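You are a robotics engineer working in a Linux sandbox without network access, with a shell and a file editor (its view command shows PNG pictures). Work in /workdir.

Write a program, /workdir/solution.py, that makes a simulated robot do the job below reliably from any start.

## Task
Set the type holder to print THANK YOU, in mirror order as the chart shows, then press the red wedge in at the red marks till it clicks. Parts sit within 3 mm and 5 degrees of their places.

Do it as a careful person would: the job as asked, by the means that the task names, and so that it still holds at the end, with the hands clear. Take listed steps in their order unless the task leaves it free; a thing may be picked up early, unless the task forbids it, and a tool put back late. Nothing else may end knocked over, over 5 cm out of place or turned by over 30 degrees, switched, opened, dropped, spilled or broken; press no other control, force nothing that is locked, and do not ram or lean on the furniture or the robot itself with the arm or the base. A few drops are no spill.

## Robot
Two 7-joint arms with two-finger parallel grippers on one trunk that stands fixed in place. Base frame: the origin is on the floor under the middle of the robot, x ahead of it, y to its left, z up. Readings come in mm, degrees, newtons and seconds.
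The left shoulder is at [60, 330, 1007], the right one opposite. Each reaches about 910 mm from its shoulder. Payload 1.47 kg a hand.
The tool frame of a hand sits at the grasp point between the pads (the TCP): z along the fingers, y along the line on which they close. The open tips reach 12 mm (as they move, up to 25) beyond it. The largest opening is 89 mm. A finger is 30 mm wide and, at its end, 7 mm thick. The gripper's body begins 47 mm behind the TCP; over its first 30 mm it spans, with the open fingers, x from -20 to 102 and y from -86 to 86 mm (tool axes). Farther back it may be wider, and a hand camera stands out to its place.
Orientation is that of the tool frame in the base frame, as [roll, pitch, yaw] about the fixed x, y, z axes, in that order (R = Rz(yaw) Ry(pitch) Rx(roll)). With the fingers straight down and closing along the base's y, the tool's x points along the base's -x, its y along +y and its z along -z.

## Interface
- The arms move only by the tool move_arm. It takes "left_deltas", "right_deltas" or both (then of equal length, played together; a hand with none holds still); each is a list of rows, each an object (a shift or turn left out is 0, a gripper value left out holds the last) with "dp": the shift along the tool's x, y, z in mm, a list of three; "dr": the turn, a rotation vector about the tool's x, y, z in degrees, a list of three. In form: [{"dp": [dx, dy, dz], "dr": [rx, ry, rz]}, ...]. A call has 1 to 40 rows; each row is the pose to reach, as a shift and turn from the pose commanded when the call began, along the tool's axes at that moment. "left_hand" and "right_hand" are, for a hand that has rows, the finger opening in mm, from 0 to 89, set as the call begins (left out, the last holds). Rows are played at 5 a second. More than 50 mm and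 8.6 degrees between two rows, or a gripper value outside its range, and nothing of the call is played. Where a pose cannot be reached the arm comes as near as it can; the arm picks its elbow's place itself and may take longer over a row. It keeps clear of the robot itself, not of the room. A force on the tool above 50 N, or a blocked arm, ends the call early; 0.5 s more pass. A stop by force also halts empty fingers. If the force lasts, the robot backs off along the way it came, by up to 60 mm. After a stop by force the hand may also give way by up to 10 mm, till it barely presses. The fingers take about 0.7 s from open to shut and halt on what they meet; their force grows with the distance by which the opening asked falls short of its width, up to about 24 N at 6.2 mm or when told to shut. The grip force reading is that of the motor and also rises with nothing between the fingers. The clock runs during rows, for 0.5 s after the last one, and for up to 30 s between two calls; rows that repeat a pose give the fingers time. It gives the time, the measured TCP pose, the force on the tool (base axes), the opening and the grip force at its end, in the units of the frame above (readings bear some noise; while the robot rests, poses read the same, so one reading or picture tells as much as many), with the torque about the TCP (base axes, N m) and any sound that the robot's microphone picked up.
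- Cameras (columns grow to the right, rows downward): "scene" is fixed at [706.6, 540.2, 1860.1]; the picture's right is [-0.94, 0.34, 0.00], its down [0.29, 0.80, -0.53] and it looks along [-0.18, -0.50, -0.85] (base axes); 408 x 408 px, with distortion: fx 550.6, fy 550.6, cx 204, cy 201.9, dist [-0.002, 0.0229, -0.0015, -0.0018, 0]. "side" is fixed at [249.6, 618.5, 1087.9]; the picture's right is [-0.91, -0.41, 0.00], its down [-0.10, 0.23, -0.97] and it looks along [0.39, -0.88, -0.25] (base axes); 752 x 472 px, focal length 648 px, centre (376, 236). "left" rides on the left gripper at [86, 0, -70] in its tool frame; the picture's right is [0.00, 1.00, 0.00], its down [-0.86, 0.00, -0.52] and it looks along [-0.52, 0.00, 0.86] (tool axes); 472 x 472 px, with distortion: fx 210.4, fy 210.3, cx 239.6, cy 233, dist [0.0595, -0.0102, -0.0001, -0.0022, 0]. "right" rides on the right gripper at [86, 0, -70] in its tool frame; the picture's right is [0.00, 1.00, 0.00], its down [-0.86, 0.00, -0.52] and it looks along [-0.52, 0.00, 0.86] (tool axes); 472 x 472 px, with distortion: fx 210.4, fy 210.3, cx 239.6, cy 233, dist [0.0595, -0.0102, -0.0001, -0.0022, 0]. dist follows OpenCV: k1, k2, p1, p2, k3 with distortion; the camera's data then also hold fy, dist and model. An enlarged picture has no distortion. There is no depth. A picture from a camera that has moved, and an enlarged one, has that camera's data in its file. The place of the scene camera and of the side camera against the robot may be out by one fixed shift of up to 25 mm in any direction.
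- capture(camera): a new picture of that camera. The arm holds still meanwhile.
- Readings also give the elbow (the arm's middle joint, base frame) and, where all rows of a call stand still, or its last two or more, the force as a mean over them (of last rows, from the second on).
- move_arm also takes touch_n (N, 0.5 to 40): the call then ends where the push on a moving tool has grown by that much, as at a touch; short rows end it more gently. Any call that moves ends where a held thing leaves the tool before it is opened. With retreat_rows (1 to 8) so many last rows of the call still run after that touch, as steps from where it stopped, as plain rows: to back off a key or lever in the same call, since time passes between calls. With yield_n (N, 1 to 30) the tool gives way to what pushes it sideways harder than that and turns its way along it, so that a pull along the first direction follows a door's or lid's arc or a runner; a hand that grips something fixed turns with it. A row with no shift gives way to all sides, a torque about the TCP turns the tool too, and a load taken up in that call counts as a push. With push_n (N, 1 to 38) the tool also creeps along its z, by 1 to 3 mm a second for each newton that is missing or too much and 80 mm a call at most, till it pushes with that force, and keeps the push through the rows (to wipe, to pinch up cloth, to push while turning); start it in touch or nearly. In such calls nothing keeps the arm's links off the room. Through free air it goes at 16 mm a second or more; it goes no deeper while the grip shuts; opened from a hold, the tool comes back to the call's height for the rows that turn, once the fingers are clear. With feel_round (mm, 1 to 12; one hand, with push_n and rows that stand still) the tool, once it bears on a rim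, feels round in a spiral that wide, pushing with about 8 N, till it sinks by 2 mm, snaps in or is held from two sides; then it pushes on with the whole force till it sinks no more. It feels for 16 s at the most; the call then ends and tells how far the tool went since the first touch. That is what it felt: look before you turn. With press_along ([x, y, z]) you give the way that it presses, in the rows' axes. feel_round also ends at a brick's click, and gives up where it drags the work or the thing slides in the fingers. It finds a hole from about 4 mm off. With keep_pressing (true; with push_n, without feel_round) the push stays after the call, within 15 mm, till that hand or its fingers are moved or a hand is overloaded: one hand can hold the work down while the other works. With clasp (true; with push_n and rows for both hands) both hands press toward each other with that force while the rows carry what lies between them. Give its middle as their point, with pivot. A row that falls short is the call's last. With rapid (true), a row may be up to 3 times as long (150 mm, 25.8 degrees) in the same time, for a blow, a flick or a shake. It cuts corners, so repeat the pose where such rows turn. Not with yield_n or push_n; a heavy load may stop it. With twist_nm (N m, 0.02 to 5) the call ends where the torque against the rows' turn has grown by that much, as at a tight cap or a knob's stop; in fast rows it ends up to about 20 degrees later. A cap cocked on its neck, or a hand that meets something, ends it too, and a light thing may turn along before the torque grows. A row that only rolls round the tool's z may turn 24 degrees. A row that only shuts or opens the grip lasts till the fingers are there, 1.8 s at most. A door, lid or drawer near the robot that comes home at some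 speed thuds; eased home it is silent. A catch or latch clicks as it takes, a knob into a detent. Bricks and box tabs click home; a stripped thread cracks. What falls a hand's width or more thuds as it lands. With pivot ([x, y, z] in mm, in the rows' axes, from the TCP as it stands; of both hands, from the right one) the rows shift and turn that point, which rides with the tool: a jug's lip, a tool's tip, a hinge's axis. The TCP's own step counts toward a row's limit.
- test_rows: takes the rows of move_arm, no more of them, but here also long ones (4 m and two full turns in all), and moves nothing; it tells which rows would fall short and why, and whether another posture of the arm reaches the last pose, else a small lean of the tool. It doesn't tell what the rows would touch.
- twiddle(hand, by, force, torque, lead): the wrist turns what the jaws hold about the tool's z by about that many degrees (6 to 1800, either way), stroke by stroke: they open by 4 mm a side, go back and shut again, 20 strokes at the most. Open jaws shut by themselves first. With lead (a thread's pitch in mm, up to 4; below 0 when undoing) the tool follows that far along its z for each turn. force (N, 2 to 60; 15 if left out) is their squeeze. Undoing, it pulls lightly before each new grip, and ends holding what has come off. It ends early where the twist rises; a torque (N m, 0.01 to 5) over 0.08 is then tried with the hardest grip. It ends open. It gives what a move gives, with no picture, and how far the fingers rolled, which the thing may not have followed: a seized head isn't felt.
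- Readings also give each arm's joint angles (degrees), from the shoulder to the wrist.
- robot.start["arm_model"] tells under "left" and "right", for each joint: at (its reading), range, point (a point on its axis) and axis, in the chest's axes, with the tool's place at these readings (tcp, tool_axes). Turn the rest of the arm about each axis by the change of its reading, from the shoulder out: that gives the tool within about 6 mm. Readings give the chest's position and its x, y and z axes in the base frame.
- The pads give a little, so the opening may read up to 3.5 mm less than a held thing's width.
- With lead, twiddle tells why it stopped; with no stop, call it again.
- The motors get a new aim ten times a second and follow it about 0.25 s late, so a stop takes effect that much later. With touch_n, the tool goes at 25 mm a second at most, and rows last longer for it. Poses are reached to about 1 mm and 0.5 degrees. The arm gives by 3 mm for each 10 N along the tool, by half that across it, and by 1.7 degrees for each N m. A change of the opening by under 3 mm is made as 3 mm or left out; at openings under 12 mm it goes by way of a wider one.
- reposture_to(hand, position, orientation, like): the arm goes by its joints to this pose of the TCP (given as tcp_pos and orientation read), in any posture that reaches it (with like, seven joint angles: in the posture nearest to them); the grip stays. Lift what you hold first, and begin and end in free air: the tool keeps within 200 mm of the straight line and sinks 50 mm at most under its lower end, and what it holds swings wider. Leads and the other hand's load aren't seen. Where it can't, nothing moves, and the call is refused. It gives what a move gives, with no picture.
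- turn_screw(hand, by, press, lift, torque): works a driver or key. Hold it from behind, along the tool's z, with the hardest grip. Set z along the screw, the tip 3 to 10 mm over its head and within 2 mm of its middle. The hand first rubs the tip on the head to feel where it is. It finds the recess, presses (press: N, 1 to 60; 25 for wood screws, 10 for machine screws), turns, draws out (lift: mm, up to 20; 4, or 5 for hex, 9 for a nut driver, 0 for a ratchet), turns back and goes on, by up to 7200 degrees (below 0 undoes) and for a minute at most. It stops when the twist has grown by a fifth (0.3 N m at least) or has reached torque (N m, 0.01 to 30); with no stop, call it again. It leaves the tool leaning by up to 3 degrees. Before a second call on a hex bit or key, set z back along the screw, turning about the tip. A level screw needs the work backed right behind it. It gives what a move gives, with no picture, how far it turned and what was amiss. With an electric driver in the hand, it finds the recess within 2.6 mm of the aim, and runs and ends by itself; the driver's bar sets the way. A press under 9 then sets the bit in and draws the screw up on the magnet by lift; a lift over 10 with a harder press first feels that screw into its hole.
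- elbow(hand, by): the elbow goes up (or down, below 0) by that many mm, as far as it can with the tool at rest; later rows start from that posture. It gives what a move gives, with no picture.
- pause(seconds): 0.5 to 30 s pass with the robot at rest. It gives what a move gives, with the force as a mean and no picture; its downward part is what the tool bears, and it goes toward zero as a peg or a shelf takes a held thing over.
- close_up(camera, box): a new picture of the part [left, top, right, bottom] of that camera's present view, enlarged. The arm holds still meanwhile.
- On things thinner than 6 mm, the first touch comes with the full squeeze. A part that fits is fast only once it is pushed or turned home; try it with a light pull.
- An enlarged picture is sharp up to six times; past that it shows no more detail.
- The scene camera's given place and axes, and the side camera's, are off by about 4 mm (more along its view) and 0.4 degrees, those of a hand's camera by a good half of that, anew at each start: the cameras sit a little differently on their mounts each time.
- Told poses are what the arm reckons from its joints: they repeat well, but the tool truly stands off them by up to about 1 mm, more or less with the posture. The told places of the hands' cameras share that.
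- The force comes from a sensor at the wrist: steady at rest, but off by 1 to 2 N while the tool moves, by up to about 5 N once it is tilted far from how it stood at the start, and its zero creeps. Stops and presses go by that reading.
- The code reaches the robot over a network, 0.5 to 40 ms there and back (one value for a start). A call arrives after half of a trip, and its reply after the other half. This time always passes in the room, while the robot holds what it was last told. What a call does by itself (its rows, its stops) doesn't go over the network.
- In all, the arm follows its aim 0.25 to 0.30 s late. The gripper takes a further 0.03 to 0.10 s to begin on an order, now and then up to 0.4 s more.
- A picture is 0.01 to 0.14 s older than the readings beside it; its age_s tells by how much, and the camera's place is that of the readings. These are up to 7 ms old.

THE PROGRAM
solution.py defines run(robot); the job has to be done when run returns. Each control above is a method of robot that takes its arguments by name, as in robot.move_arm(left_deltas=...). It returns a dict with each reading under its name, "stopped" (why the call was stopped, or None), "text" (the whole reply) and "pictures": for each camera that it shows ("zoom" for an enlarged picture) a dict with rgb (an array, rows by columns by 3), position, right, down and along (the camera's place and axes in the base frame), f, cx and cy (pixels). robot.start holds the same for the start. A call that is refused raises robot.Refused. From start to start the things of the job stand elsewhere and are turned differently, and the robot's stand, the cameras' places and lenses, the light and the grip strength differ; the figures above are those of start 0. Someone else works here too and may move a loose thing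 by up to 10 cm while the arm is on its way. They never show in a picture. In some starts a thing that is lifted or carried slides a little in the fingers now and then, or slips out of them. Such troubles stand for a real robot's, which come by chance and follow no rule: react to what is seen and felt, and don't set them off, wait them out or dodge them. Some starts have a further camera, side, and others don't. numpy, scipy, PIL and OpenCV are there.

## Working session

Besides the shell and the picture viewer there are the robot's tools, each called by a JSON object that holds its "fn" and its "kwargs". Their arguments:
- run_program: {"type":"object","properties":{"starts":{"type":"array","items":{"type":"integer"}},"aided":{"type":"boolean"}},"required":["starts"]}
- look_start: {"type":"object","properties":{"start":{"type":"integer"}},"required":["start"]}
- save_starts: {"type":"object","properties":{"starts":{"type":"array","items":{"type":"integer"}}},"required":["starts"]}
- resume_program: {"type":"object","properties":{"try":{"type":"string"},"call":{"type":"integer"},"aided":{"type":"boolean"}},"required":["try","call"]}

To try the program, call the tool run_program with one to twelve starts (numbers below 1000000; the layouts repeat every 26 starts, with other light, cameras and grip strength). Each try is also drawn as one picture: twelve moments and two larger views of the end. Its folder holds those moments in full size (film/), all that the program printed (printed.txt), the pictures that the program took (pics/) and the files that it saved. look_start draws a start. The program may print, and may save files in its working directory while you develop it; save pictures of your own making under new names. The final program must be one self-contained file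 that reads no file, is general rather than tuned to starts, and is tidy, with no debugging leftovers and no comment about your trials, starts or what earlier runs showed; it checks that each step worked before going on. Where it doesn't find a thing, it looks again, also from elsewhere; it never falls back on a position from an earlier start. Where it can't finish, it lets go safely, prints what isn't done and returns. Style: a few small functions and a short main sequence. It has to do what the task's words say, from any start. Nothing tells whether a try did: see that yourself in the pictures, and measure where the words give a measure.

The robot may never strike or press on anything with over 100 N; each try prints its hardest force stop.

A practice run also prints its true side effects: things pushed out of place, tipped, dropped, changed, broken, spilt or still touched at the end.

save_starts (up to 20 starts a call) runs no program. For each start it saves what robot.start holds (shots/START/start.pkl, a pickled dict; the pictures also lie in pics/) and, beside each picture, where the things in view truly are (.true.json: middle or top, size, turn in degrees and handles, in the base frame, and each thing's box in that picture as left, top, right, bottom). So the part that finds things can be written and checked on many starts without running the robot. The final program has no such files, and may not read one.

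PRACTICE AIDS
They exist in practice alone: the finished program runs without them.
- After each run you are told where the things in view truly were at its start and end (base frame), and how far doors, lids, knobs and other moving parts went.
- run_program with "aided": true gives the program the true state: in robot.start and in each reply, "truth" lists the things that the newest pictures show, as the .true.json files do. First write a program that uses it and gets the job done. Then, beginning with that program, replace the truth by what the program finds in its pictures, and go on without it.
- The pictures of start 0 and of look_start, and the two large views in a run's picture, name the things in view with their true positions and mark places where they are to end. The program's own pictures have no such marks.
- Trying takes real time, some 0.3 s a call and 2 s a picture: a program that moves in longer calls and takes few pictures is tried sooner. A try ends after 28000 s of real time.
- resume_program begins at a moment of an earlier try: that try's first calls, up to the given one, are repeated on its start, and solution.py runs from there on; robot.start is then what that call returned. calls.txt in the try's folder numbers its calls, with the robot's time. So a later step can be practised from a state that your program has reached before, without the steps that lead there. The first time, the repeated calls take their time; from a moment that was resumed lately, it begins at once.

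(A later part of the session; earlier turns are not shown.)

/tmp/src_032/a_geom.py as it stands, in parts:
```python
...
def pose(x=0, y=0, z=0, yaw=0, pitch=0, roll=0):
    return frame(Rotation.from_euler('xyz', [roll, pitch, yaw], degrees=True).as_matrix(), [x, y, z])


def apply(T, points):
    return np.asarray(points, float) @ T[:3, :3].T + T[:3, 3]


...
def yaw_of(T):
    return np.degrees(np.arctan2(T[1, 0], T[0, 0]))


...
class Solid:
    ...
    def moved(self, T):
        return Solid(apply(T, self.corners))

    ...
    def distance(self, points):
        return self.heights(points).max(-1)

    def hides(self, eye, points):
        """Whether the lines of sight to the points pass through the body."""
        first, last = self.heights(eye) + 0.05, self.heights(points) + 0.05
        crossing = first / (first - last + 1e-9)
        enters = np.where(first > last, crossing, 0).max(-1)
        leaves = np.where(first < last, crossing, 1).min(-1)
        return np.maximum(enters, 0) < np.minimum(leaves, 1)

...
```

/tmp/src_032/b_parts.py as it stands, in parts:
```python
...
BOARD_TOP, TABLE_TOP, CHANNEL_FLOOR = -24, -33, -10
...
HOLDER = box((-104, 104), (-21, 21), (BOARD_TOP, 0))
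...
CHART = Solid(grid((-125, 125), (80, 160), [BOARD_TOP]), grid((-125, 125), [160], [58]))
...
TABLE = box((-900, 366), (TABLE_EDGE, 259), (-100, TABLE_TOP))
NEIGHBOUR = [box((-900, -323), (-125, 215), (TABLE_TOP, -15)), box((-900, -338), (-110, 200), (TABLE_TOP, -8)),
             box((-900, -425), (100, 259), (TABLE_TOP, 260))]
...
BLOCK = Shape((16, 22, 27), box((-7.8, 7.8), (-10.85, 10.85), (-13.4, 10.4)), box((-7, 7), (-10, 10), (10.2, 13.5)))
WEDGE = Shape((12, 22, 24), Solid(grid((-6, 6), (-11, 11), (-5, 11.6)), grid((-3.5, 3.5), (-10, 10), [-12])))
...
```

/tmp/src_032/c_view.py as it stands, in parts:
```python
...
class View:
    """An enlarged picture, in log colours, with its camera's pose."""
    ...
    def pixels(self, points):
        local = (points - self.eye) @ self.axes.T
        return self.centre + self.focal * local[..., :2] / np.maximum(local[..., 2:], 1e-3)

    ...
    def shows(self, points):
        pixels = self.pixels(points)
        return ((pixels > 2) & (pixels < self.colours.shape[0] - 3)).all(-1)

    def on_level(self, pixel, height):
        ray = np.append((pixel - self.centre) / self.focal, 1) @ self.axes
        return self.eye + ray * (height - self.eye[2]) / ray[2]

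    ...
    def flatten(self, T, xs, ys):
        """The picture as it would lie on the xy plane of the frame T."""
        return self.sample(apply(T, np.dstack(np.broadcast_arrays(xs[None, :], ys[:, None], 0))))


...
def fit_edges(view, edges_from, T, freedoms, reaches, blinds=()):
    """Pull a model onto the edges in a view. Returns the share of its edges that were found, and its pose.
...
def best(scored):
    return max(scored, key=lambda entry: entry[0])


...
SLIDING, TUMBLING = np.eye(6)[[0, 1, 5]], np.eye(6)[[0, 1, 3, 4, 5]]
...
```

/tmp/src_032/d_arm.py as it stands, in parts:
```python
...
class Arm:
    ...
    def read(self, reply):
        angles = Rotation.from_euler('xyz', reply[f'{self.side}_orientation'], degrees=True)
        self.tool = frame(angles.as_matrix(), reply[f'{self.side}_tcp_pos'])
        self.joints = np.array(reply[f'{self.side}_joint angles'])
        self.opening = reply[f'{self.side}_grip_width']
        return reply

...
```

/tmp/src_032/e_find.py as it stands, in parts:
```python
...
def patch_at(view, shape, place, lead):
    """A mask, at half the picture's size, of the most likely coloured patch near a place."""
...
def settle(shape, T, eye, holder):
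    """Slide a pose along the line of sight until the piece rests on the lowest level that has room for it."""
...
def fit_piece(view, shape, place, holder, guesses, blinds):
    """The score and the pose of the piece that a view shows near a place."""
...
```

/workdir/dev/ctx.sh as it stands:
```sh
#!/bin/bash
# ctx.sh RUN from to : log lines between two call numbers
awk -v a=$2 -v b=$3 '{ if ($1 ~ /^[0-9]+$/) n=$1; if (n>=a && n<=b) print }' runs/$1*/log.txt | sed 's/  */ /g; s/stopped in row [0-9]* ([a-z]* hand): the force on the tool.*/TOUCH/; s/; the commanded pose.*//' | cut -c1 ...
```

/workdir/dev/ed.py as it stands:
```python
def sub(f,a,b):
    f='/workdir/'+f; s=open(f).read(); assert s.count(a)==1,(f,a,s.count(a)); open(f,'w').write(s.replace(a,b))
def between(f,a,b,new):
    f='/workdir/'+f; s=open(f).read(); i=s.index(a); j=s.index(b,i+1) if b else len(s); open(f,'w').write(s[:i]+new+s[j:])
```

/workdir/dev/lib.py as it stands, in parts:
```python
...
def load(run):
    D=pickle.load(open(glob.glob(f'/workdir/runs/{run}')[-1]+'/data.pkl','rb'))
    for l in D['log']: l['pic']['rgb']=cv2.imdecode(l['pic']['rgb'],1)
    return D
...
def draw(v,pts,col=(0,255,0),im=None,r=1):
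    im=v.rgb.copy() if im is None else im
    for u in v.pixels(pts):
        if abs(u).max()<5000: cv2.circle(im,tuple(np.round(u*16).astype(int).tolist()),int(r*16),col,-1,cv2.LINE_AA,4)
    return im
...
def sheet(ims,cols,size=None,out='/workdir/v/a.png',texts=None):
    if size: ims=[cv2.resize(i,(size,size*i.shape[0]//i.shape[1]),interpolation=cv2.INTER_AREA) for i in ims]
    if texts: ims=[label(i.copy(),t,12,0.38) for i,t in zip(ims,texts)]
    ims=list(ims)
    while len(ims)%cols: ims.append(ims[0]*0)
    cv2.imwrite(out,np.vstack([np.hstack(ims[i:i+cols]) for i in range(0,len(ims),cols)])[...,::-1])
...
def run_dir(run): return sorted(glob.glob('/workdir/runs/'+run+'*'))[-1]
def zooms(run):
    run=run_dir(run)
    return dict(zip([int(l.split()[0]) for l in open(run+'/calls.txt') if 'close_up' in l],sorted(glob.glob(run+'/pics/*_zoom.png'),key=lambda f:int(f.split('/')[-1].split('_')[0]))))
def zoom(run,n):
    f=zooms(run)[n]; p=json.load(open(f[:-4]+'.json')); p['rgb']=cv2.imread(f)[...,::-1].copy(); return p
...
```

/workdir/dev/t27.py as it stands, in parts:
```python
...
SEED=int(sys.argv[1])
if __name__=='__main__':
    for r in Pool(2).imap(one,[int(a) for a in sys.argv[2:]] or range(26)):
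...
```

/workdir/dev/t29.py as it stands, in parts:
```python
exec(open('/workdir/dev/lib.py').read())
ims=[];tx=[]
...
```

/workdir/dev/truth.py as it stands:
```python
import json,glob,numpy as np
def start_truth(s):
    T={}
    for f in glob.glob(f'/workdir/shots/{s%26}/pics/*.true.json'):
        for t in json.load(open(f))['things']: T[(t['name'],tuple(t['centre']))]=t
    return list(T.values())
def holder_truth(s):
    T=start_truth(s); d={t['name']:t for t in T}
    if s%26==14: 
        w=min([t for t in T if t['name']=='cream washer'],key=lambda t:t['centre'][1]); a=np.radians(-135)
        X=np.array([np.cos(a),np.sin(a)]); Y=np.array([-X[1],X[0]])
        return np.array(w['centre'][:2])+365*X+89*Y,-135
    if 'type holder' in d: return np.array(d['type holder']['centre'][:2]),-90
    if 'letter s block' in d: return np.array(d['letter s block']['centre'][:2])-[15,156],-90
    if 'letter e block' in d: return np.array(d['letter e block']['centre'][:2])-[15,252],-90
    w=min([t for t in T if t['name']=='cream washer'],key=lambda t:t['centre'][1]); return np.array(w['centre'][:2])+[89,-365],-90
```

{"fn": "run_program", "kwargs": {"starts": [29,45,50]}}

```text
start 29: the program ran to its end; ended at 555 s after 392 calls; force stops 0; side effects: none; picture: runs/033_start29/film.png
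truly, at the start (base frame, mm): flower block middle [641.0, -487.0, 753.0], turned -166.0 degrees; letter u block middle [525.0, 109.0, 753.0], turned -138.0 degrees; letter o block middle [576.0, -104.0, 762.0], turned -35.0 degrees; letter y block middle [777.0, 3.0, 762.0], turned -105.0 degrees; heart block middle [533.0, -307.0, 748.0], turned -70.0 degrees; letter k block middle [537.0, -161.0, 753.0], turned -98.0 degrees; letter n block middle [526.0, -425.0, 753.0], turned 103.0 degrees; letter a block middle [687.0, 81.0, 762.0], turned -112.0 degrees; letter h block middle [770.0, -365.0, 762.0], turned -105.0 degrees; letter t block middle [559.0, 20.0, 762.0], turned -159.0 degrees; flower block middle [699.0, -424.0, 762.0], turned 12.0 degrees; red wedge middle [580.0, -249.0, 755.0], turned -176.0 degrees; letter s block middle [646.0, 1.0, 762.0], turned -90.0 degrees; letter e block middle [646.0, 97.0, 762.0], turned -90.0 degrees; type holder middle [631.0, -155.0, 761.0], turned -90.0 degrees; cream washer middle [542.0, 210.0, 758.0], turned -90.0 degrees
truly, at the end (base frame, mm): 
182, in run
    persist(Bench.find_holder, bench)
    ~~~~~~~^^^^^^^^^^^^^^^^^^^^^^^^^^
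  File "solution.py", line 1173, in persist
    return step(bench)
  File "solution.py", line 1234, in fh
    b.make_way(); raise SystemError('done')
                  ^^^^^^^^^^^^^^^^^^^^^^^^^
SystemError: done

start 45: the program ran to its end; ended at 577 s after 412 calls; force stops 0; side effects: none; picture: runs/033_start45/film.png
truly, at the start (base frame, mm): flower block middle [609.0, -304.0, 762.0], turned 70.0 degrees; letter u block middle [577.0, -114.0, 762.0], turned 78.0 degrees; letter o block middle [723.0, -325.0, 762.0], turned -118.0 degrees; letter y block middle [727.0, 107.0, 762.0], turned 61.0 degrees; heart block middle [526.0, -127.0, 753.0], turned 174.0 degrees; letter k block middle [627.0, 113.0, 762.0], turned -147.0 degrees; letter n block middle [518.0, -256.0, 753.0], turned 148.0 degrees; letter a block middle [751.0, 65.0, 762.0], turned 44.0 degrees; letter h block middle [523.0, -438.0, 753.0], turned 129.0 degrees; letter t block middle [526.0, -61.0, 753.0], turned 7.0 degrees; flower block middle [527.0, -392.0, 753.0], turned -91.0 degrees; red wedge middle [520.0, -334.0, 746.0], turned 46.0 degrees; cream washer middle [542.0, 260.0, 758.0], turned -90.0 degrees; letter e block middle [646.0, 147.0, 762.0], turned -90.0 degrees; letter s block middle [646.0, 51.0, 762.0], turned -90.0 degrees; cream washer middle [542.0, 320.0, 758.0], turned -90.0 degrees
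truly, at the end (base frame, mm): flower block middle [609.0, -304.0, 762.0], turned 70.0 degrees; letter u block middle [588.0, -55.0, 762.0], turned -92.0 degrees; letter o block middle [723.0, -325.0, 762.0], turned -118.0 degrees; letter y block middle [727.0, 107.0, 762.0], turned 61.0 degrees; heart block middle [663.0, -306.0, 762.0], turned -88.0 degrees; letter k block middle [627.0, 113.0, 762.0], turned -147.0 degrees; letter n block middle [515.0, -257.0, 753.0], turned -76.0 degrees; letter a block middle [751.0, 65.0, 762.0], turned 44.0 degrees; letter h block middle [523.0, -438.0, 753.0], turned 129.0 degrees; letter t block middle [523.0, -5.0, 753.0], turned -76.0 degrees; flower block middle [527.0, -392.0, 753.0], turned -91.0 degrees; red wedge middle [520.0, -334.0, 746.0], turned 46.0 degrees; spacer strip middle [528.0, 449.0, 758.0], turned -90.0 degrees; cream washer middle [542.0, 320.0, 758.0], turned -90.0 degrees; cream washer middle [542.0, 260.0, 758.0], turned -90.0 degrees; spacer strip middle [572.0, 449.0, 758.0], turned -90.0 degrees
182, in run
    persist(Bench.find_holder, bench)
    ~~~~~~~^^^^^^^^^^^^^^^^^^^^^^^^^^
  File "solution.py", line 1173, in persist
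    return step(bench)
  File "solution.py", line 1234, in fh
    b.make_way(); raise SystemError('done')
                  ^^^^^^^^^^^^^^^^^^^^^^^^^
SystemError: done

start 50: the program ran to its end; ended at 695 s after 488 calls; force stops 0; side effects: none; picture: runs/033_start50/film.png
truly, at the start (base frame, mm): flower block middle [526.0, -124.0, 753.0], turned 54.0 degrees; letter u block middle [571.0, -24.0, 762.0], turned 12.0 degrees; letter o block middle [519.0, -337.0, 753.0], turned 123.0 degrees; letter y block middle [533.0, 41.0, 753.0], turned 149.0 degrees; heart block middle [537.0, -250.0, 753.0], turned 37.0 degrees; letter k block middle [692.0, 162.0, 762.0], turned 172.0 degrees; letter n block middle [755.0, -261.0, 762.0], turned -165.0 degrees; letter a block middle [523.0, 175.0, 753.0], turned -99.0 degrees; letter h block middle [700.0, -429.0, 753.0], turned 94.0 degrees; letter t block middle [755.0, 59.0, 762.0], turned 125.0 degrees; flower block middle [530.0, -290.0, 753.0], turned 89.0 degrees; red wedge middle [610.0, -333.0, 755.0], turned 127.0 degrees; cream washer middle [542.0, 260.0, 758.0], turned -90.0 degrees; letter s block middle [646.0, 51.0, 762.0], turned -90.0 degrees; letter e block middle [646.0, 147.0, 762.0], turned -90.0 degrees; cream washer middle [542.0, 320.0, 758.0], turned -90.0 degrees
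truly, at the end (base frame, mm): 
182, in run
    persist(Bench.find_holder, bench)
    ~~~~~~~^^^^^^^^^^^^^^^^^^^^^^^^^^
  File "solution.py", line 1173, in persist
    return step(bench)
  File "solution.py", line 1234, in fh
    b.make_way(); raise SystemError('done')
                  ^^^^^^^^^^^^^^^^^^^^^^^^^
SystemError: done
```

```bash
cd /workdir; export OMP_NUM_THREADS=1; grep -h -E "FLIPPED|flip failed" runs/033*/log.txt; cat > dev/t30.py <<'E'
exec(open('/workdir/dev/lib.py').read())
def flip_views(run):
    D=pickle.load(open(run_dir(run)+'/views.pkl','rb')); out=[]
    for n,kind,axes,eye,f,c,T in D['views']:
        p=zoom(run,n); v=View(p); v.rgb=p['rgb']; v.axes,v.eye,v.focal,v.centre=axes,eye,f,c; out.append((n,kind,v,T))
    return D,out
if __name__=='__main__' and len(sys.argv)==1:
  ims=[];tx=[]
  for run in ('033_start29','033_start45','033_start50'):
    D,V=flip_views(run); k=0
    for n,kind,v,T in V:
        if T is None: continue
        k+=1
        if k>10: break
        s,F=fit_piece(v,BLOCK,T[:3,3],D['holder'],[],[])
        im=v.rgb.copy()
        m=cv2.resize(patch_at(v,BLOCK,T[:3,3],0.09),im.shape[:2]); cv2.drawContours(im,cv2.findContours(m,cv2.RETR_EXTERNAL,cv2.CHAIN_APPROX_NONE)[0],-1,(0,255,0),1)
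        ims.append(im); tx.append(f'{kind} {s:.2f} d{norm(F[:3,3]-T[:3,3]):.0f}')
  sheet(ims,5,256,texts=tx)
E
python3 dev/t30.py
```

```text
FLIPPED O [-20.  -47.  -10.5] y41.2 t0.0d
FLIPPED K [200.   40.  -10.5] y89.6 t0.0d
FLIPPED T [-100.  -108.   -19.5] y12.8 t0.0d
FLIPPED Y [  40.  -108.   -19.5] y43.3 t0.0d
FLIPPED U [-20.  -47.  -10.5] y1.4 t0.0d
FLIPPED heart [200.   40.  -10.5] y1.8 t0.0d
FLIPPED T [-100.  -108.   -19.5] y13.1 t0.0d
FLIPPED N [ 150.  -108.   -19.5] y13.8 t0.0d
FLIPPED U [-20.  -47.  -10.5] y46.1 t0.0d
flip failed a piece is not well in the fingers
FLIPPED heart [200.   40.  -10.5] y16.7 t0.0d
flip failed stopped (left hand): the held thing left the tool; the commanded pose is now the measured one
FLIPPED N [-100.  -108.   -19.5] y-159.3 t0.0d
flip failed stopped (left hand): the held thing left the tool; the commanded pose is now the measured one
flip failed stopped in row 6 (right hand): the held thing left the tool; the commanded pose is now the measured one
FLIPPED O [ 150.  -108.   -19.5] y8.3 t0.0d
```

View /workdir/v/a.png

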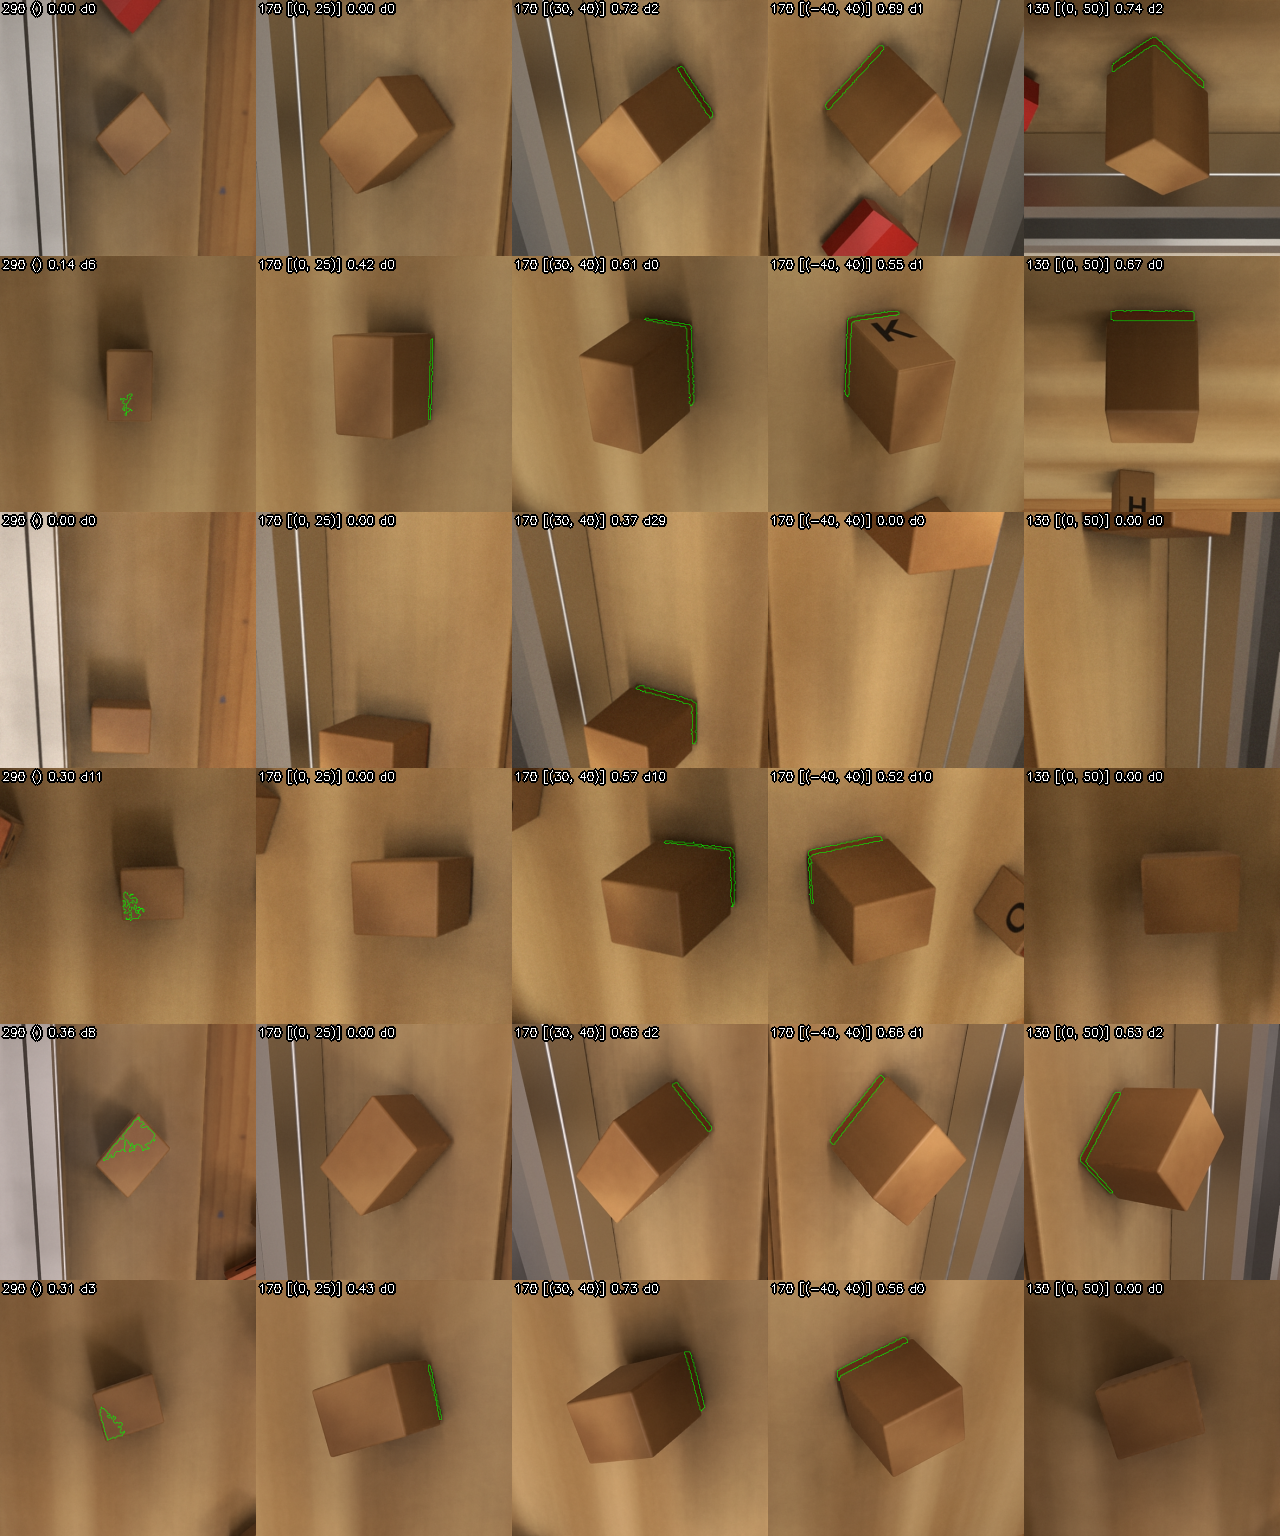

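```bash
cd /workdir; export OMP_NUM_THREADS=1; grep -n -B14 -E "FLIPPED (U|heart)" runs/033_start45/log.txt | sed 's/  */ /g' | cut -c1-150
```

```text
85-110 gl r [249.5 -22.5 67.8] y88.6 t35.1d e [-0.6 0.3 0.2] F [ 0.1 0.4 -0.1] w 24.8 
86-111 fit B 0.78 [249.9 -39.3 -13.1] y-1.2 t90.0
87-113 gl r [249.8 -22.3 39.3] y88.6 t35.1d e [-0.4 -0.3 -0.3] F [0.4 0.4 0.2] w 24.8 
88-114 gl r [250. -21.8 7.1] y88.6 t35.1d e [-0.2 0.2 -0.5] F [0.3 0.2 0.1] w 24.8 4 
89-115 gl r [250. -21.8 7.2] y88.6 t35.1d e [-0.2 0.2 -0.4] F [0.2 0.2 0.3] w 16.0 
90-116 gl r [250.2 -22. 47.6] y88.6 t35.1d e [-0. -0. -0.] F [ 0.3 0.5 -0.5] w 16.0 
91-121 tr r [-19.7 -67.5 46.4] y91.6 t55.0d [ 29 20 2 128 -127 31 148] 
92-122 gl r [-19.5 -67.7 46.8] y91.6 t55.0d e [ 0. 0.1 -0.1] F [-0. -0.7 0.2] w 16.0 
93-123 grasp_seen 0.89 n 88 d [ 0.1 1.9 -2.8] [ 8.1 0. -0. ]
94-124 gl r [-19.8 -66.2 32.6] y91.2 t46.9d e [-0.1 0.5 -0.1] F [-0. -0.9 0.1] w 16.0 
95-125 gl r [-19.7 -66.7 17. ] y91.2 t46.9d e [-0. -0. 0.3] F [-0.1 -0.6 0.1] w 16.0 3 
96-126 gl r [-19.8 -67. 10. ] y91.2 t46.9d e [-0.1 -0.3 5.3] F [-0.4 -0.8 0.5] w 16.0 2 stopped in row 12 (right hand): the force on the tool change 
97-127 gl r [-19.7 -67. 10. ] y91.2 t46.9d e [ 0.1 -0. 0. ] F [-0.2 -0.7 0.4] w 24.8 
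98-128 gl r [-19.7 -66.7 70. ] y91.2 t46.9d e [0.1 0.3 0. ] F [-0. -0.6 0.2] w 24.8 
99:FLIPPED U [-20. -47. -10.5] y1.4 t0.0d
--
122-165 fit B 0.76 [249.8 -39.8 -13.1] y-0.7 t90.0
123-167 gl r [249.9 -20.3 38.9] y89.1 t35.0d e [-0.1 -0.4 -0.2] F [ 0.3 0.2 -0.2] w 24.8 
124-168 gl r [249.7 -20.5 6.9] y89.1 t35.0d e [-0.3 -0.6 -0.2] F [ 0.3 0.7 -0.3] w 24.8 4 
125-169 gl r [249.7 -20.5 6.9] y89.1 t35.0d e [-0.3 -0.6 -0.2] F [ 0.3 0.6 -0.1] w 16.0 
126-170 gl r [249.8 -20.2 47.3] y89.1 t34.9d e [-0.2 -0.3 0.2] F [ 0.2 0.5 -0.2] w 16.0 
127-175 REFUSED reposture_to it found no way there; nothing moved [ 37.1 22.8 -23.3 121.8 72.9 -1.3 -54.5] [ 41.8 25.3 -23.8 120.6 122.5 -17.8 -100.5]
128-181 tr r [200.5 20. 48.9] y92.1 t55.2d [ 19 35 -20 136 -8 -45 15] 
129-182 gl r [200.5 19.7 48.8] y92.1 t55.1d e [-0.1 0. -0.5] F [-0. -1.4 0.3] w 16.0 
130-183 grasp_seen 0.81 n 88 d [-0.2 4. -1.1] [18.3 -0. 0. ]
131-184 gl r [201.3 23.3 37. ] y91.7 t36.8d e [ 0.7 -0.2 -0. ] F [ 0.1 -0.5 0.3] w 16.0 
132-185 gl r [201. 23.6 21.1] y91.7 t36.9d e [0.4 0.1 0.1] F [ 0.1 -0.5 0.4] w 16.0 3 
133-186 gl r [200.6 23.2 16.7] y91.7 t36.9d e [-0. -0.3 7.7] F [-0.1 -0.8 0.7] w 16.0 2 stopped in row 8 (right hand): the force on the tool changed 
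134-187 gl r [200.6 23.2 16.7] y91.7 t36.9d e [0. 0. 0.] F [-0. -0.9 0.3] w 24.8 
135-188 gl r [201.2 23.4 69.5] y91.7 t36.9d e [ 0.6 0.2 -0.5] F [-0. -0.4 0.3] w 24.8 
136:FLIPPED heart [200. 40. -10.5] y1.8 t0.0d
```

```bash
cd /workdir; export OMP_NUM_THREADS=1; W=110 bash dev/ctx.sh 033_start45 129 260 | grep -E " tr |fit B 0.[4-9]|PLAN|FLIP|!!" | head -40; python3 - <<'E'
exec(open('/workdir/dev/lib.py').read())
D=pickle.load(open(run_dir('033_start45')+'/views.pkl','rb')); H=D['holder']; P=apply(H,(-30,-47,-10))
ims=[];tx=[]
for n,f in zooms('033_start45').items():
    if n<120: continue
    p=zoom('033_start45',n); v=View(p)
    if v.shows(P): ims.append(draw(v,apply(H,[(-20,-47,3)]),im=p['rgb'],r=3)); tx.append(n)
sheet(ims[:8],8,200,texts=tx[:8])
E
```

```text
134 tr r [ 40.5 -106.1 58.3] y174.6 t35.1d [ 9 14 3 128 55 41 -117] 
136 fit B 0.76 [ 23.3 -106.2 -19.6] y-94.6 t0.0
147 tr r [249.9 -58.1 45. ] y-90.2 t55.0d [ 37 17 -38 138 167 27 20] 
157 tr r [202.5 -79.4 92.6] y2.3 t25.0d [ 41 4 -39 138 42 21 55] 
159 fit B 0.92 [250. -41.1 -13.1] y-0.3 t90.0
163 tr r [250.1 -21.3 67.1] y89.6 t35.0d [ 13 64 -37 46 25 112 -14] 
165 fit B 0.76 [249.8 -39.8 -13.1] y-0.7 t90.0
181 tr r [200.5 20. 48.9] y92.1 t55.2d [ 19 35 -20 136 -8 -45 15] 
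FLIPPED heart [200. 40. -10.5] y1.8 t0.0d
191 tr r [ -41.5 -125.9 58.9] y-82.8 t35.2d [ 26 12 2 133 -85 13 -78] 
193 fit B 0.96 [ -44.1 -106.8 -19.6] y96.4 t0.0
205 tr r [-141.8 -50.3 45.1] y179.9 t55.2d [ 21 37 2 102 79 49 -129] 
218 tr r [-249.1 -83.8 60.3] y-2.5 t25.0d [ 52 47 -2 73 -28 59 156] 
220 fit B 0.86 [-161.1 -49.9 -16.2] y7.2 t90.0
228 tr r [ 174.7 -241.7 253.7] y-179.9 t0.3d [-14 -30 19 134 10 75 -91] 
231 tr l [-178.3 -49.4 67.9] y178.8 t34.6d [ 16 26 0 109 49 47 70] 
233 fit B 0.79 [-160.1 -48. -16.2] y-0.8 t90.0
235 fit B 0.65 [-50.5 -42.5 -10.5] y178.0 t0.0d
245 tr l [-123.1 -113.8 37.6] y13.1 t54.9d [ 20 23 3 126 100 41 -142] 
FLIPPED T [-100. -108. -19.5] y13.1 t0.0d
256 tr l [-485.1 -241. 253.5] y179.9 t0.1d [-10 -28 1 134 0 75 81] 
260 tr r [ 166.3 -123.7 58.2] y148.9 t35.2d [ 39 6 -40 141 70 36 -119] 
```

View /workdir/v/a.png

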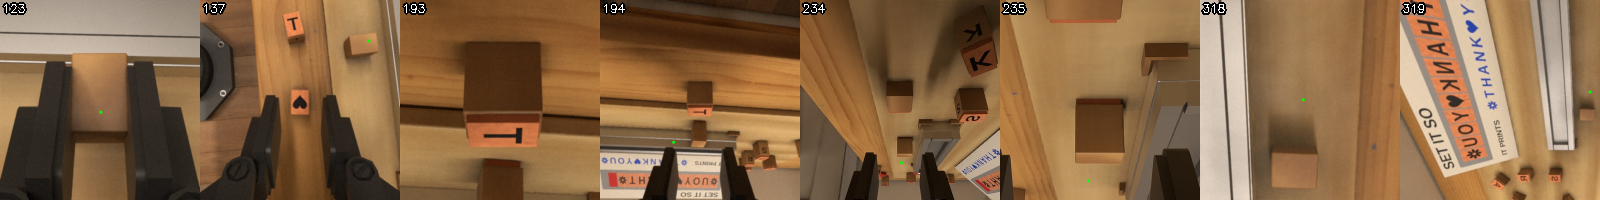

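```bash
cd /workdir; export OMP_NUM_THREADS=1; cat > dev/t31.py <<'E'
import sys; sys.argv=sys.argv[:1]+['x']+sys.argv[1:]
exec(open('/workdir/dev/t30.py').read())
def bare_ends(view, place, reach, least=0.0):
    """Poses of face-down blocks round a place, the likeliest first: there the view shows a plain oblong with a sharp rim."""
    ticks, found = np.arange(-reach - 14, reach + 15.0), []
    for yaw in range(0, 180, 10):
        T = pose(*place, yaw=yaw)
        colours = view.flatten(T, ticks, ticks)
        across, along = (abs(cv2.Sobel(colours, -1, *order)).mean(-1).clip(0, 1) for order in ((1, 0), (0, 1)))
        sides = [np.roll(cv2.blur(across, (1, 19)), shift, 1) for shift in (-8, 8)]
        sides += [np.roll(cv2.blur(along, (13, 1)), shift, 0) for shift in (-11, 11)]
        merit = (np.prod(sides, 0) ** 0.25 - 2 * cv2.blur(across + along, (9, 15)) / 2)[14:-14, 14:-14]
        for row, column in np.argwhere((merit == cv2.dilate(merit, np.ones((15, 15)))) & (merit > least)):
            found.append((merit[row, column], T @ pose(column - reach, row - reach, -13.5, roll=180)))
    return sorted(found, key=lambda entry: -entry[0])
if __name__=='__main__' and len(sys.argv)==2:
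  ims=[];tx=[]
  for run in ('033_start29','033_start45','033_start50'):
    D,V=flip_views(run); H=D['holder']
    for n,kind,v,T in V:
        if T is not None:
            t0=time.time(); F=bare_ends(v,np.append(T[:2,3],H[2,3]),30,-1)
            res=[]
            for m,G in F[:4]:
                G=settle(BLOCK,G,v.eye,H); s,G=fit_edges(v,BLOCK.outline,G,SLIDING,(2.5,1.5,1,0.7)); res.append((s,G))
            s,G=best(res)
            print(run,n,kind,'merit %.2f share %.2f'%(F[0][0],s),(inv(H)@G)[:3,3],'%.1f'%yaw_of(inv(H)@G),'%.2fs'%(time.time()-t0))
E
python3 dev/t31.py | awk '{$1=substr($1,10); print}' | head -64
```

```text
29 293 290 () merit 0.62 share 0.67 [-21.78 -47.84 -10.5 ] -139.8 0.04s
29 298 170 [(0, 25)] merit 0.65 share 0.76 [-21.49 -48.47 -10.5 ] -139.7 0.04s
29 301 170 [(30, 40)] merit 0.86 share 0.38 [ -7.15 -64.23 -10.5 ] -138.3 0.04s
29 306 170 [(-40, 40)] merit 0.59 share 0.82 [-21.09 -48.02 -10.5 ] -139.2 0.04s
29 310 130 [(0, 50)] merit 0.81 share 0.81 [-21.21 -47.97 -10.5 ] -138.9 0.04s
29 315 290 () merit 0.28 share 0.67 [199.88 40.12 -10.5 ] 88.5 0.04s
29 321 170 [(0, 25)] merit 0.50 share 0.67 [199.65 39.74 -10.5 ] -90.6 0.04s
29 325 170 [(30, 40)] merit 0.53 share 0.76 [200.05 39.73 -10.5 ] 90.5 0.04s
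29 330 170 [(-40, 40)] merit 0.46 share 0.73 [199.42 39.14 -10.5 ] 89.7 0.04s
29 336 130 [(0, 50)] merit 0.63 share 0.75 [200.34 39.79 -10.5 ] 89.5 0.04s
29 341 290 () merit 0.66 share 0.56 [ -99.06 -107.65 -19.5 ] -166.6 0.04s
29 346 170 [(0, 25)] merit 0.38 share 0.69 [ -98.91 -108.25 -19.5 ] -165.6 0.04s
29 350 170 [(30, 40)] merit 0.64 share 0.71 [ -98.75 -107.94 -19.5 ] -167.4 0.04s
29 354 170 [(-40, 40)] merit 0.54 share 0.60 [ -99.3 -107.83 -19.5 ] -167.6 0.04s
29 359 130 [(0, 50)] merit 0.66 share 0.74 [ -99.02 -108.88 -19.5 ] -167.2 0.04s
29 365 290 () merit 0.79 share 0.57 [ 36.31 -105.21 -19.5 ] -138.2 0.04s
29 370 170 [(0, 25)] merit 0.69 share 0.72 [ 36.21 -105.86 -19.5 ] -137.1 0.04s
29 373 170 [(30, 40)] merit 0.73 share 0.76 [ 36.52 -105.58 -19.5 ] -136.9 0.04s
29 378 170 [(-40, 40)] merit 0.59 share 0.71 [ 36.51 -105.88 -19.5 ] -136.6 0.04s
29 383 130 [(0, 50)] merit 0.56 share 0.74 [ 36.47 -106.07 -19.5 ] -136.9 0.04s
45 318 290 () merit 0.51 share 0.77 [-49.75 -43.74 -10.5 ] 179.0 0.04s
45 323 170 [(0, 25)] merit 0.22 share 0.69 [-49.45 -44.97 -10.5 ] 179.5 0.03s
45 326 170 [(30, 40)] merit 0.35 share 0.27 [-35.72 -57.97 -10.5 ] 125.8 0.04s
45 331 170 [(-40, 40)] merit 0.27 share 0.84 [-50.29 -44. -10.5 ] 178.2 0.03s
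45 335 130 [(0, 50)] merit 0.39 share 0.79 [-49.41 -45.59 -10.5 ] 178.1 0.03s
45 340 290 () merit 0.44 share 0.67 [200.52 31.41 -10.5 ] 179.8 0.03s
45 346 170 [(0, 25)] merit 0.48 share 0.72 [200.63 30.96 -10.5 ] -177.3 0.04s
45 350 170 [(30, 40)] merit 0.76 share 0.79 [201.91 30.15 -10.5 ] -177.1 0.04s
45 355 170 [(-40, 40)] merit 0.61 share 0.70 [199.43 30.51 -10.5 ] -178.3 0.04s
45 360 130 [(0, 50)] merit 0.42 share 0.81 [200.75 31.53 -10.5 ] -178.3 0.03s
45 364 290 () merit 0.69 share 0.44 [-100.82 -109.05 -19.5 ] -165.1 0.03s
45 369 170 [(0, 25)] merit 0.34 share 0.69 [ -99.63 -110.15 -19.5 ] -167.9 0.04s
45 373 170 [(30, 40)] merit 0.63 share 0.71 [ -98.58 -109.53 -19.5 ] -166.1 0.04s
45 377 170 [(-40, 40)] merit 0.51 share 0.57 [-100.36 -110.31 -19.5 ] -167.2 0.04s
45 382 130 [(0, 50)] merit 0.72 share 0.74 [ -99.22 -110.76 -19.5 ] -166.9 0.04s
45 387 290 () merit 0.53 share 0.66 [ 151.31 -116.75 -19.5 ] -167.8 0.03s
45 392 170 [(0, 25)] merit 0.38 share 0.68 [ 151.92 -117.96 -19.5 ] -167.1 0.04s
45 397 170 [(30, 40)] merit 0.52 share 0.77 [ 153.98 -118.22 -19.5 ] -165.4 0.04s
45 403 170 [(-40, 40)] merit 0.45 share 0.80 [ 150.96 -117.5 -19.5 ] -166.3 0.04s
45 407 130 [(0, 50)] merit 0.48 share 0.75 [ 152.15 -116.93 -19.5 ] -165.8 0.04s
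50 392 290 () merit 0.64 share 0.66 [-20.6 -48.47 -10.5 ] -133.2 0.04s
50 397 170 [(0, 25)] merit 0.68 share 0.71 [-20.38 -48.71 -10.5 ] -133.6 0.04s
50 400 170 [(30, 40)] merit 0.75 share 0.85 [-20.39 -48.56 -10.5 ] -133.5 0.04s
50 405 170 [(-40, 40)] merit 0.63 share 0.76 [-19.96 -48. -10.5 ] -134.1 0.04s
50 409 130 [(0, 50)] merit 0.76 share 0.76 [-20.15 -48.61 -10.5 ] -133.3 0.04s
50 414 290 () merit 0.32 share 0.69 [199.93 40.55 -10.5 ] -162.4 0.04s
50 420 170 [(0, 25)] merit 0.66 share 0.71 [199.76 40.14 -10.5 ] -162.4 0.04s
50 424 170 [(30, 40)] merit 0.72 share 0.87 [199.97 40.01 -10.5 ] -162.7 0.04s
50 429 170 [(-40, 40)] merit 0.72 share 0.69 [200.24 40.33 -10.5 ] -163.3 0.04s
50 434 130 [(0, 50)] merit 0.38 share 0.79 [199.96 40.38 -10.5 ] -163.5 0.04s
50 438 290 () merit 0.78 share 0.62 [-100.47 -107.87 -19.5 ] -160.9 0.03s
50 443 170 [(0, 25)] merit 0.47 share 0.72 [-100.17 -108.41 -19.5 ] -159.6 0.04s
50 447 170 [(30, 40)] merit 0.51 share 0.79 [-100.05 -108.29 -19.5 ] -160.9 0.04s
50 451 170 [(-40, 40)] merit 0.66 share 0.75 [-100.23 -107.7 -19.5 ] -159.8 0.04s
50 456 130 [(0, 50)] merit 0.63 share 0.76 [-100.09 -108.55 -19.5 ] -160.0 0.04s
50 461 290 () merit 0.62 share 0.50 [ 149.97 -108. -19.5 ] -173.5 0.03s
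50 466 170 [(0, 25)] merit 0.61 share 0.69 [ 149.95 -108.89 -19.5 ] -170.8 0.04s
50 471 170 [(30, 40)] merit 0.65 share 0.78 [ 150.1 -108.59 -19.5 ] -172.2 0.04s
50 477 170 [(-40, 40)] merit 0.68 share 0.77 [ 150.16 -108.18 -19.5 ] -171.6 0.04s
50 481 130 [(0, 50)] merit 0.68 share 0.68 [ 150.09 -108.49 -19.5 ] -172.1 0.04s
```

```bash
cd /workdir; export OMP_NUM_THREADS=1; cat > dev/t32.py <<'E'
import sys; sys.argv=sys.argv[:1]+['x']+sys.argv[1:]
exec(open('/workdir/dev/t31.py').read())
import re
def holder_of(run):
    l=[l for l in open(run_dir(run)+'/log.txt') if l.startswith('holder')][-1]; x=list(map(float,re.findall(r'-?\d+\.?\d*',l)))
    return pose(*x[:3],yaw=x[3])
def pieces_of(run):
    rec=pickle.load(open(run_dir(run)+'/rec.pkl','rb')); L=[l.split() for l in open(run_dir(run)+'/log.txt') if '  fit ' in l]
    return [(r[2],r[3]) for r,l in zip([r for r in rec if r[1]=='piece'],L) if float(l[3])>=0.5]
if __name__=='__main__' and len(sys.argv)>=3:
  out=[]
  for run in sys.argv[2:]:
    H=holder_of(run); P=[(WEDGE if w else BLOCK).hull.moved(T) for w,T in pieces_of(run) if T[2,2]>-0.9]; cnt=0
    blinds=[s.moved(H) for s in (CHART,*NEIGHBOUR,HOLDER)]
    for n in zooms(run):
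        p=json.load(open(zooms(run)[n][:-4]+'.json'))
        if not 390<p['f']<405 or cnt>=14: continue
        cnt+=1; p=zoom(run,n); v=View(p); v.rgb=p['rgb']; t0=time.time()
        for m,T in bare_ends(v,np.append(v.on_level(np.array([236,236.]),H[2,3])[:2],H[2,3]),170,0.2):
            foot=v.on_level(v.pixels(T[:3,3]+(0,0,13)),H[2,3]+TABLE_TOP); place=T[:3,3]
            if norm((place-v.eye)[:2])<280 and v.shows(place) and TABLE.distance(apply(inv(H),foot))<12 and not any(s.hides(v.eye,foot) for s in blinds+P):
                if not any(o[1]==run and o[2]==n and norm(o[3]-place)<10 for o in out):
                    c=v.pixels(place+(0,0,13)).astype(int); im=np.pad(v.rgb,((40,40),(40,40),(0,0)))[c[1]:c[1]+80,c[0]:c[0]+80]
                    if im.shape[:2]==(80,80): out.append((m,run,n,place,im))
    print(run,cnt,sum(o[1]==run for o in out),time.time()-t0)
  out.sort(key=lambda o:-o[0]); sheet([o[4] for o in out[:96]],16,100,texts=['%.2f %s'%(o[0],o[1][-2:]) for o in out[:96]])
E
python3 dev/t32.py 033_start29 033_start45 033_start50 032_start45 032_start44 032_start52 031_start48 031_start66 025_start60 025_start47
```

```text
Traceback (most recent call last):
  File "/workdir/dev/t32.py", line 13, in <module>
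    H=holder_of(run); P=[(WEDGE if w else BLOCK).hull.moved(T) for w,T in pieces_of(run) if T[2,2]>-0.9]; cnt=0
  File "/workdir/dev/t32.py", line 5, in holder_of
    l=[l for l in open(run_dir(run)+'/log.txt') if l.startswith('holder')][-1]; x=list(map(float,re.findall(r'-?\d+\.?\d*',l)))
                       ~~~~~~~^^^^^
  File "<string>", line 47, in run_dir
IndexError: list index out of range
```

View /workdir/v/a.png

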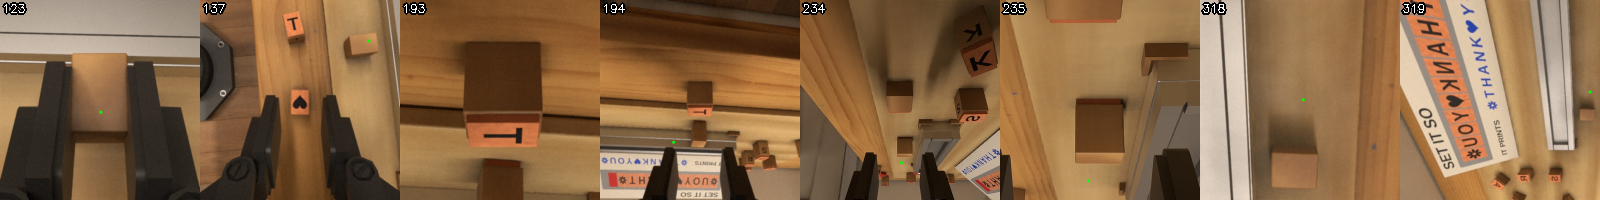

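```bash
cd /workdir; export OMP_NUM_THREADS=1; sed -i 's/for run in sys.argv\[2:\]:/for run in [a for a in sys.argv[1:] if a!="x"]:/' dev/t32.py; python3 dev/t32.py 033_start29 033_start45 033_start50 032_start45 032_start44 032_start52 031_start48 031_start66 025_start60 025_start52
```

```text
Traceback (most recent call last):
  File "/workdir/dev/t32.py", line 25, in <module>
    print(run,cnt,sum(o[1]==run for o in out),time.time()-t0)
                                                          ^^
NameError: name 't0' is not defined
```

View /workdir/v/a.png

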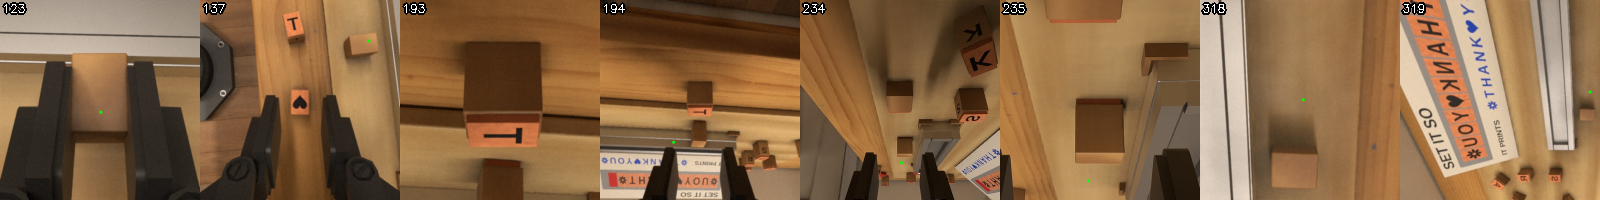

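```bash
cd /workdir; export OMP_NUM_THREADS=1; python3 - <<'E'
exec(open('/workdir/dev/lib.py').read())
D=pickle.load(open(run_dir('033_start29')+'/views.pkl','rb')); print([(v[1],round(v[4])) for v in D['views'][:4]]); print(zoom('033_start29',294)['rgb'].shape)
print(sorted({round(json.load(open(f[:-4]+'.json'))['f']) for f in zooms('033_start29').values()}))
E
```

```text
[('290 ()', 1285), ('wide', 417), ('wide', 414), ('170 [(0, 25)]', 1100)]
(472, 472, 3)
[324, 342, 369, 371, 373, 414, 417, 419, 423, 426, 464, 468, 474, 478, 486, 490, 527, 854, 977, 996, 1006, 1017, 1038, 1048, 1049, 1087, 1088, 1089, 1099, 1100, 1113, 1244, 1275, 1276, 1279, 1280, 1281, 1283, 1284, 1285, 1286, 1293, 1298, 1306, 1309, 1311, 1313, 1319, 1326, 1334]
```

```bash
cd /workdir; export OMP_NUM_THREADS=1; sed -i "s/390<p\['f'\]<405/405<p['f']<432/" dev/t32.py; python3 dev/t32.py 033_start29 033_start45 033_start50 032_start45 032_start44 032_start52 031_start48 031_start66 025_start60 025_start52
```

```text
033_start29 14 39 0.34093761444091797
033_start45 14 31 0.2707812786102295
033_start50 14 41 0.313873291015625
032_start45 14 23 0.8492770195007324
032_start44 14 15 0.6629068851470947
032_start52 14 43 0.7437500953674316
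031_start48 10 29 0.3269670009613037
031_start66 14 28 0.3336811065673828
025_start60 14 23 0.34333014488220215
025_start52 11 30 0.3769645690917969
```

View /workdir/v/a.png

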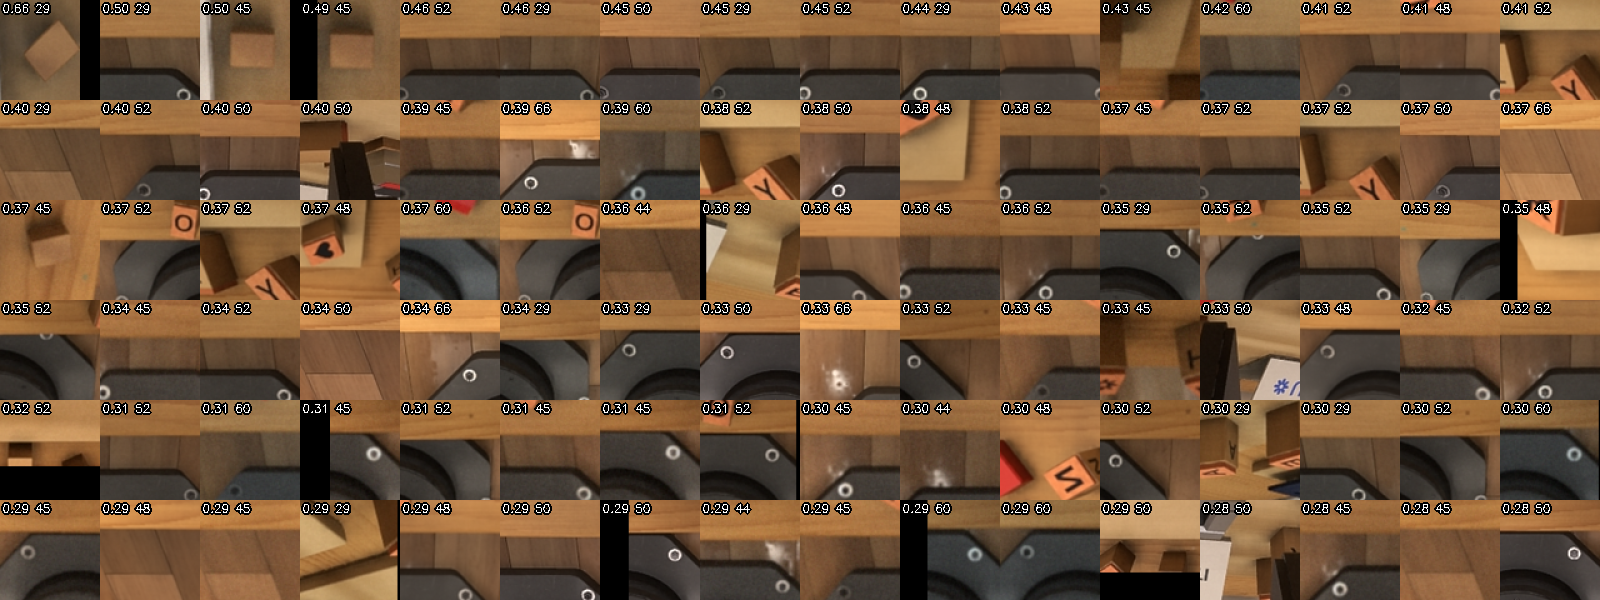

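```bash
cd /workdir; export OMP_NUM_THREADS=1; python3 - <<'E'
exec(open('/workdir/dev/ed.py').read())
sub('dev/t31.py',"(np.prod(sides, 0) ** 0.25 - 2 * cv2.blur(across + along, (9, 15)) / 2)","(np.min(sides, 0) - 0.5 * cv2.blur(across + along, (9, 15)))")
sub('dev/t32.py',"TABLE.distance(apply(inv(H),foot))<12","TABLE.distance(apply(inv(H),foot))<0.1")
sub('dev/t32.py',"170,0.2)","170,0.1)")
sub('dev/t32.py',"if not 405<p['f']<432 or cnt>=14: continue","if not 405<p['f']<432 or cnt>=(40 if run[:3]=='033' or run=='032_start45' else 14): continue")
E
python3 dev/t32.py 033_start29 033_start45 033_start50 032_start45 032_start44 032_start52 031_start48 031_start66 025_start60 025_start52;  python3 dev/t31.py | awk '{for(i=1;i<=NF;i++) if($i=="merit") printf "%s/%s ", $(i+1), $(i+3)}'
```

```text
033_start29 21 125 0.2966434955596924
033_start45 19 92 0.23559355735778809
033_start50 22 125 0.268312931060791
032_start45 40 206 0.4538853168487549
032_start44 14 98 0.5646300315856934
032_start52 14 97 0.5985152721405029
031_start48 10 62 0.30608487129211426
031_start66 14 72 0.2775137424468994
025_start60 14 69 0.3093984127044678
025_start52 11 63 0.3143799304962158
0.35/0.63 0.43/0.76 0.91/0.38 0.53/0.80 0.83/0.81 0.20/0.67 0.48/0.65 0.35/0.30 0.37/0.73 0.55/0.76 0.55/0.55 0.27/0.66 0.42/0.69 0.38/0.31 0.59/0.74 0.75/0.70 0.67/0.71 0.73/0.76 0.52/0.71 0.46/0.74 0.31/0.77 0.17/0.39 0.28/0.30 0.18/0.54 0.23/0.69 0.31/0.58 0.22/0.72 0.86/0.79 0.38/0.70 0.26/0.81 0.63/0.49 0.31/0.69 0.35/0.70 0.30/0.33 0.65/0.74 0.47/0.66 0.29/0.68 0.33/0.76 0.39/0.34 0.32/0.75 0.40/0.65 0.54/0.71 0.73/0.36 0.43/0.76 0.75/0.76 0.23/0.66 0.57/0.71 0.73/0.87 0.68/0.69 0.27/0.79 0.79/0.63 0.43/0.72 0.27/0.79 0.53/0.75 0.64/0.76 0.61/0.53 0.43/0.69 0.45/0.78 0.63/0.77 0.60/0.67 
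```

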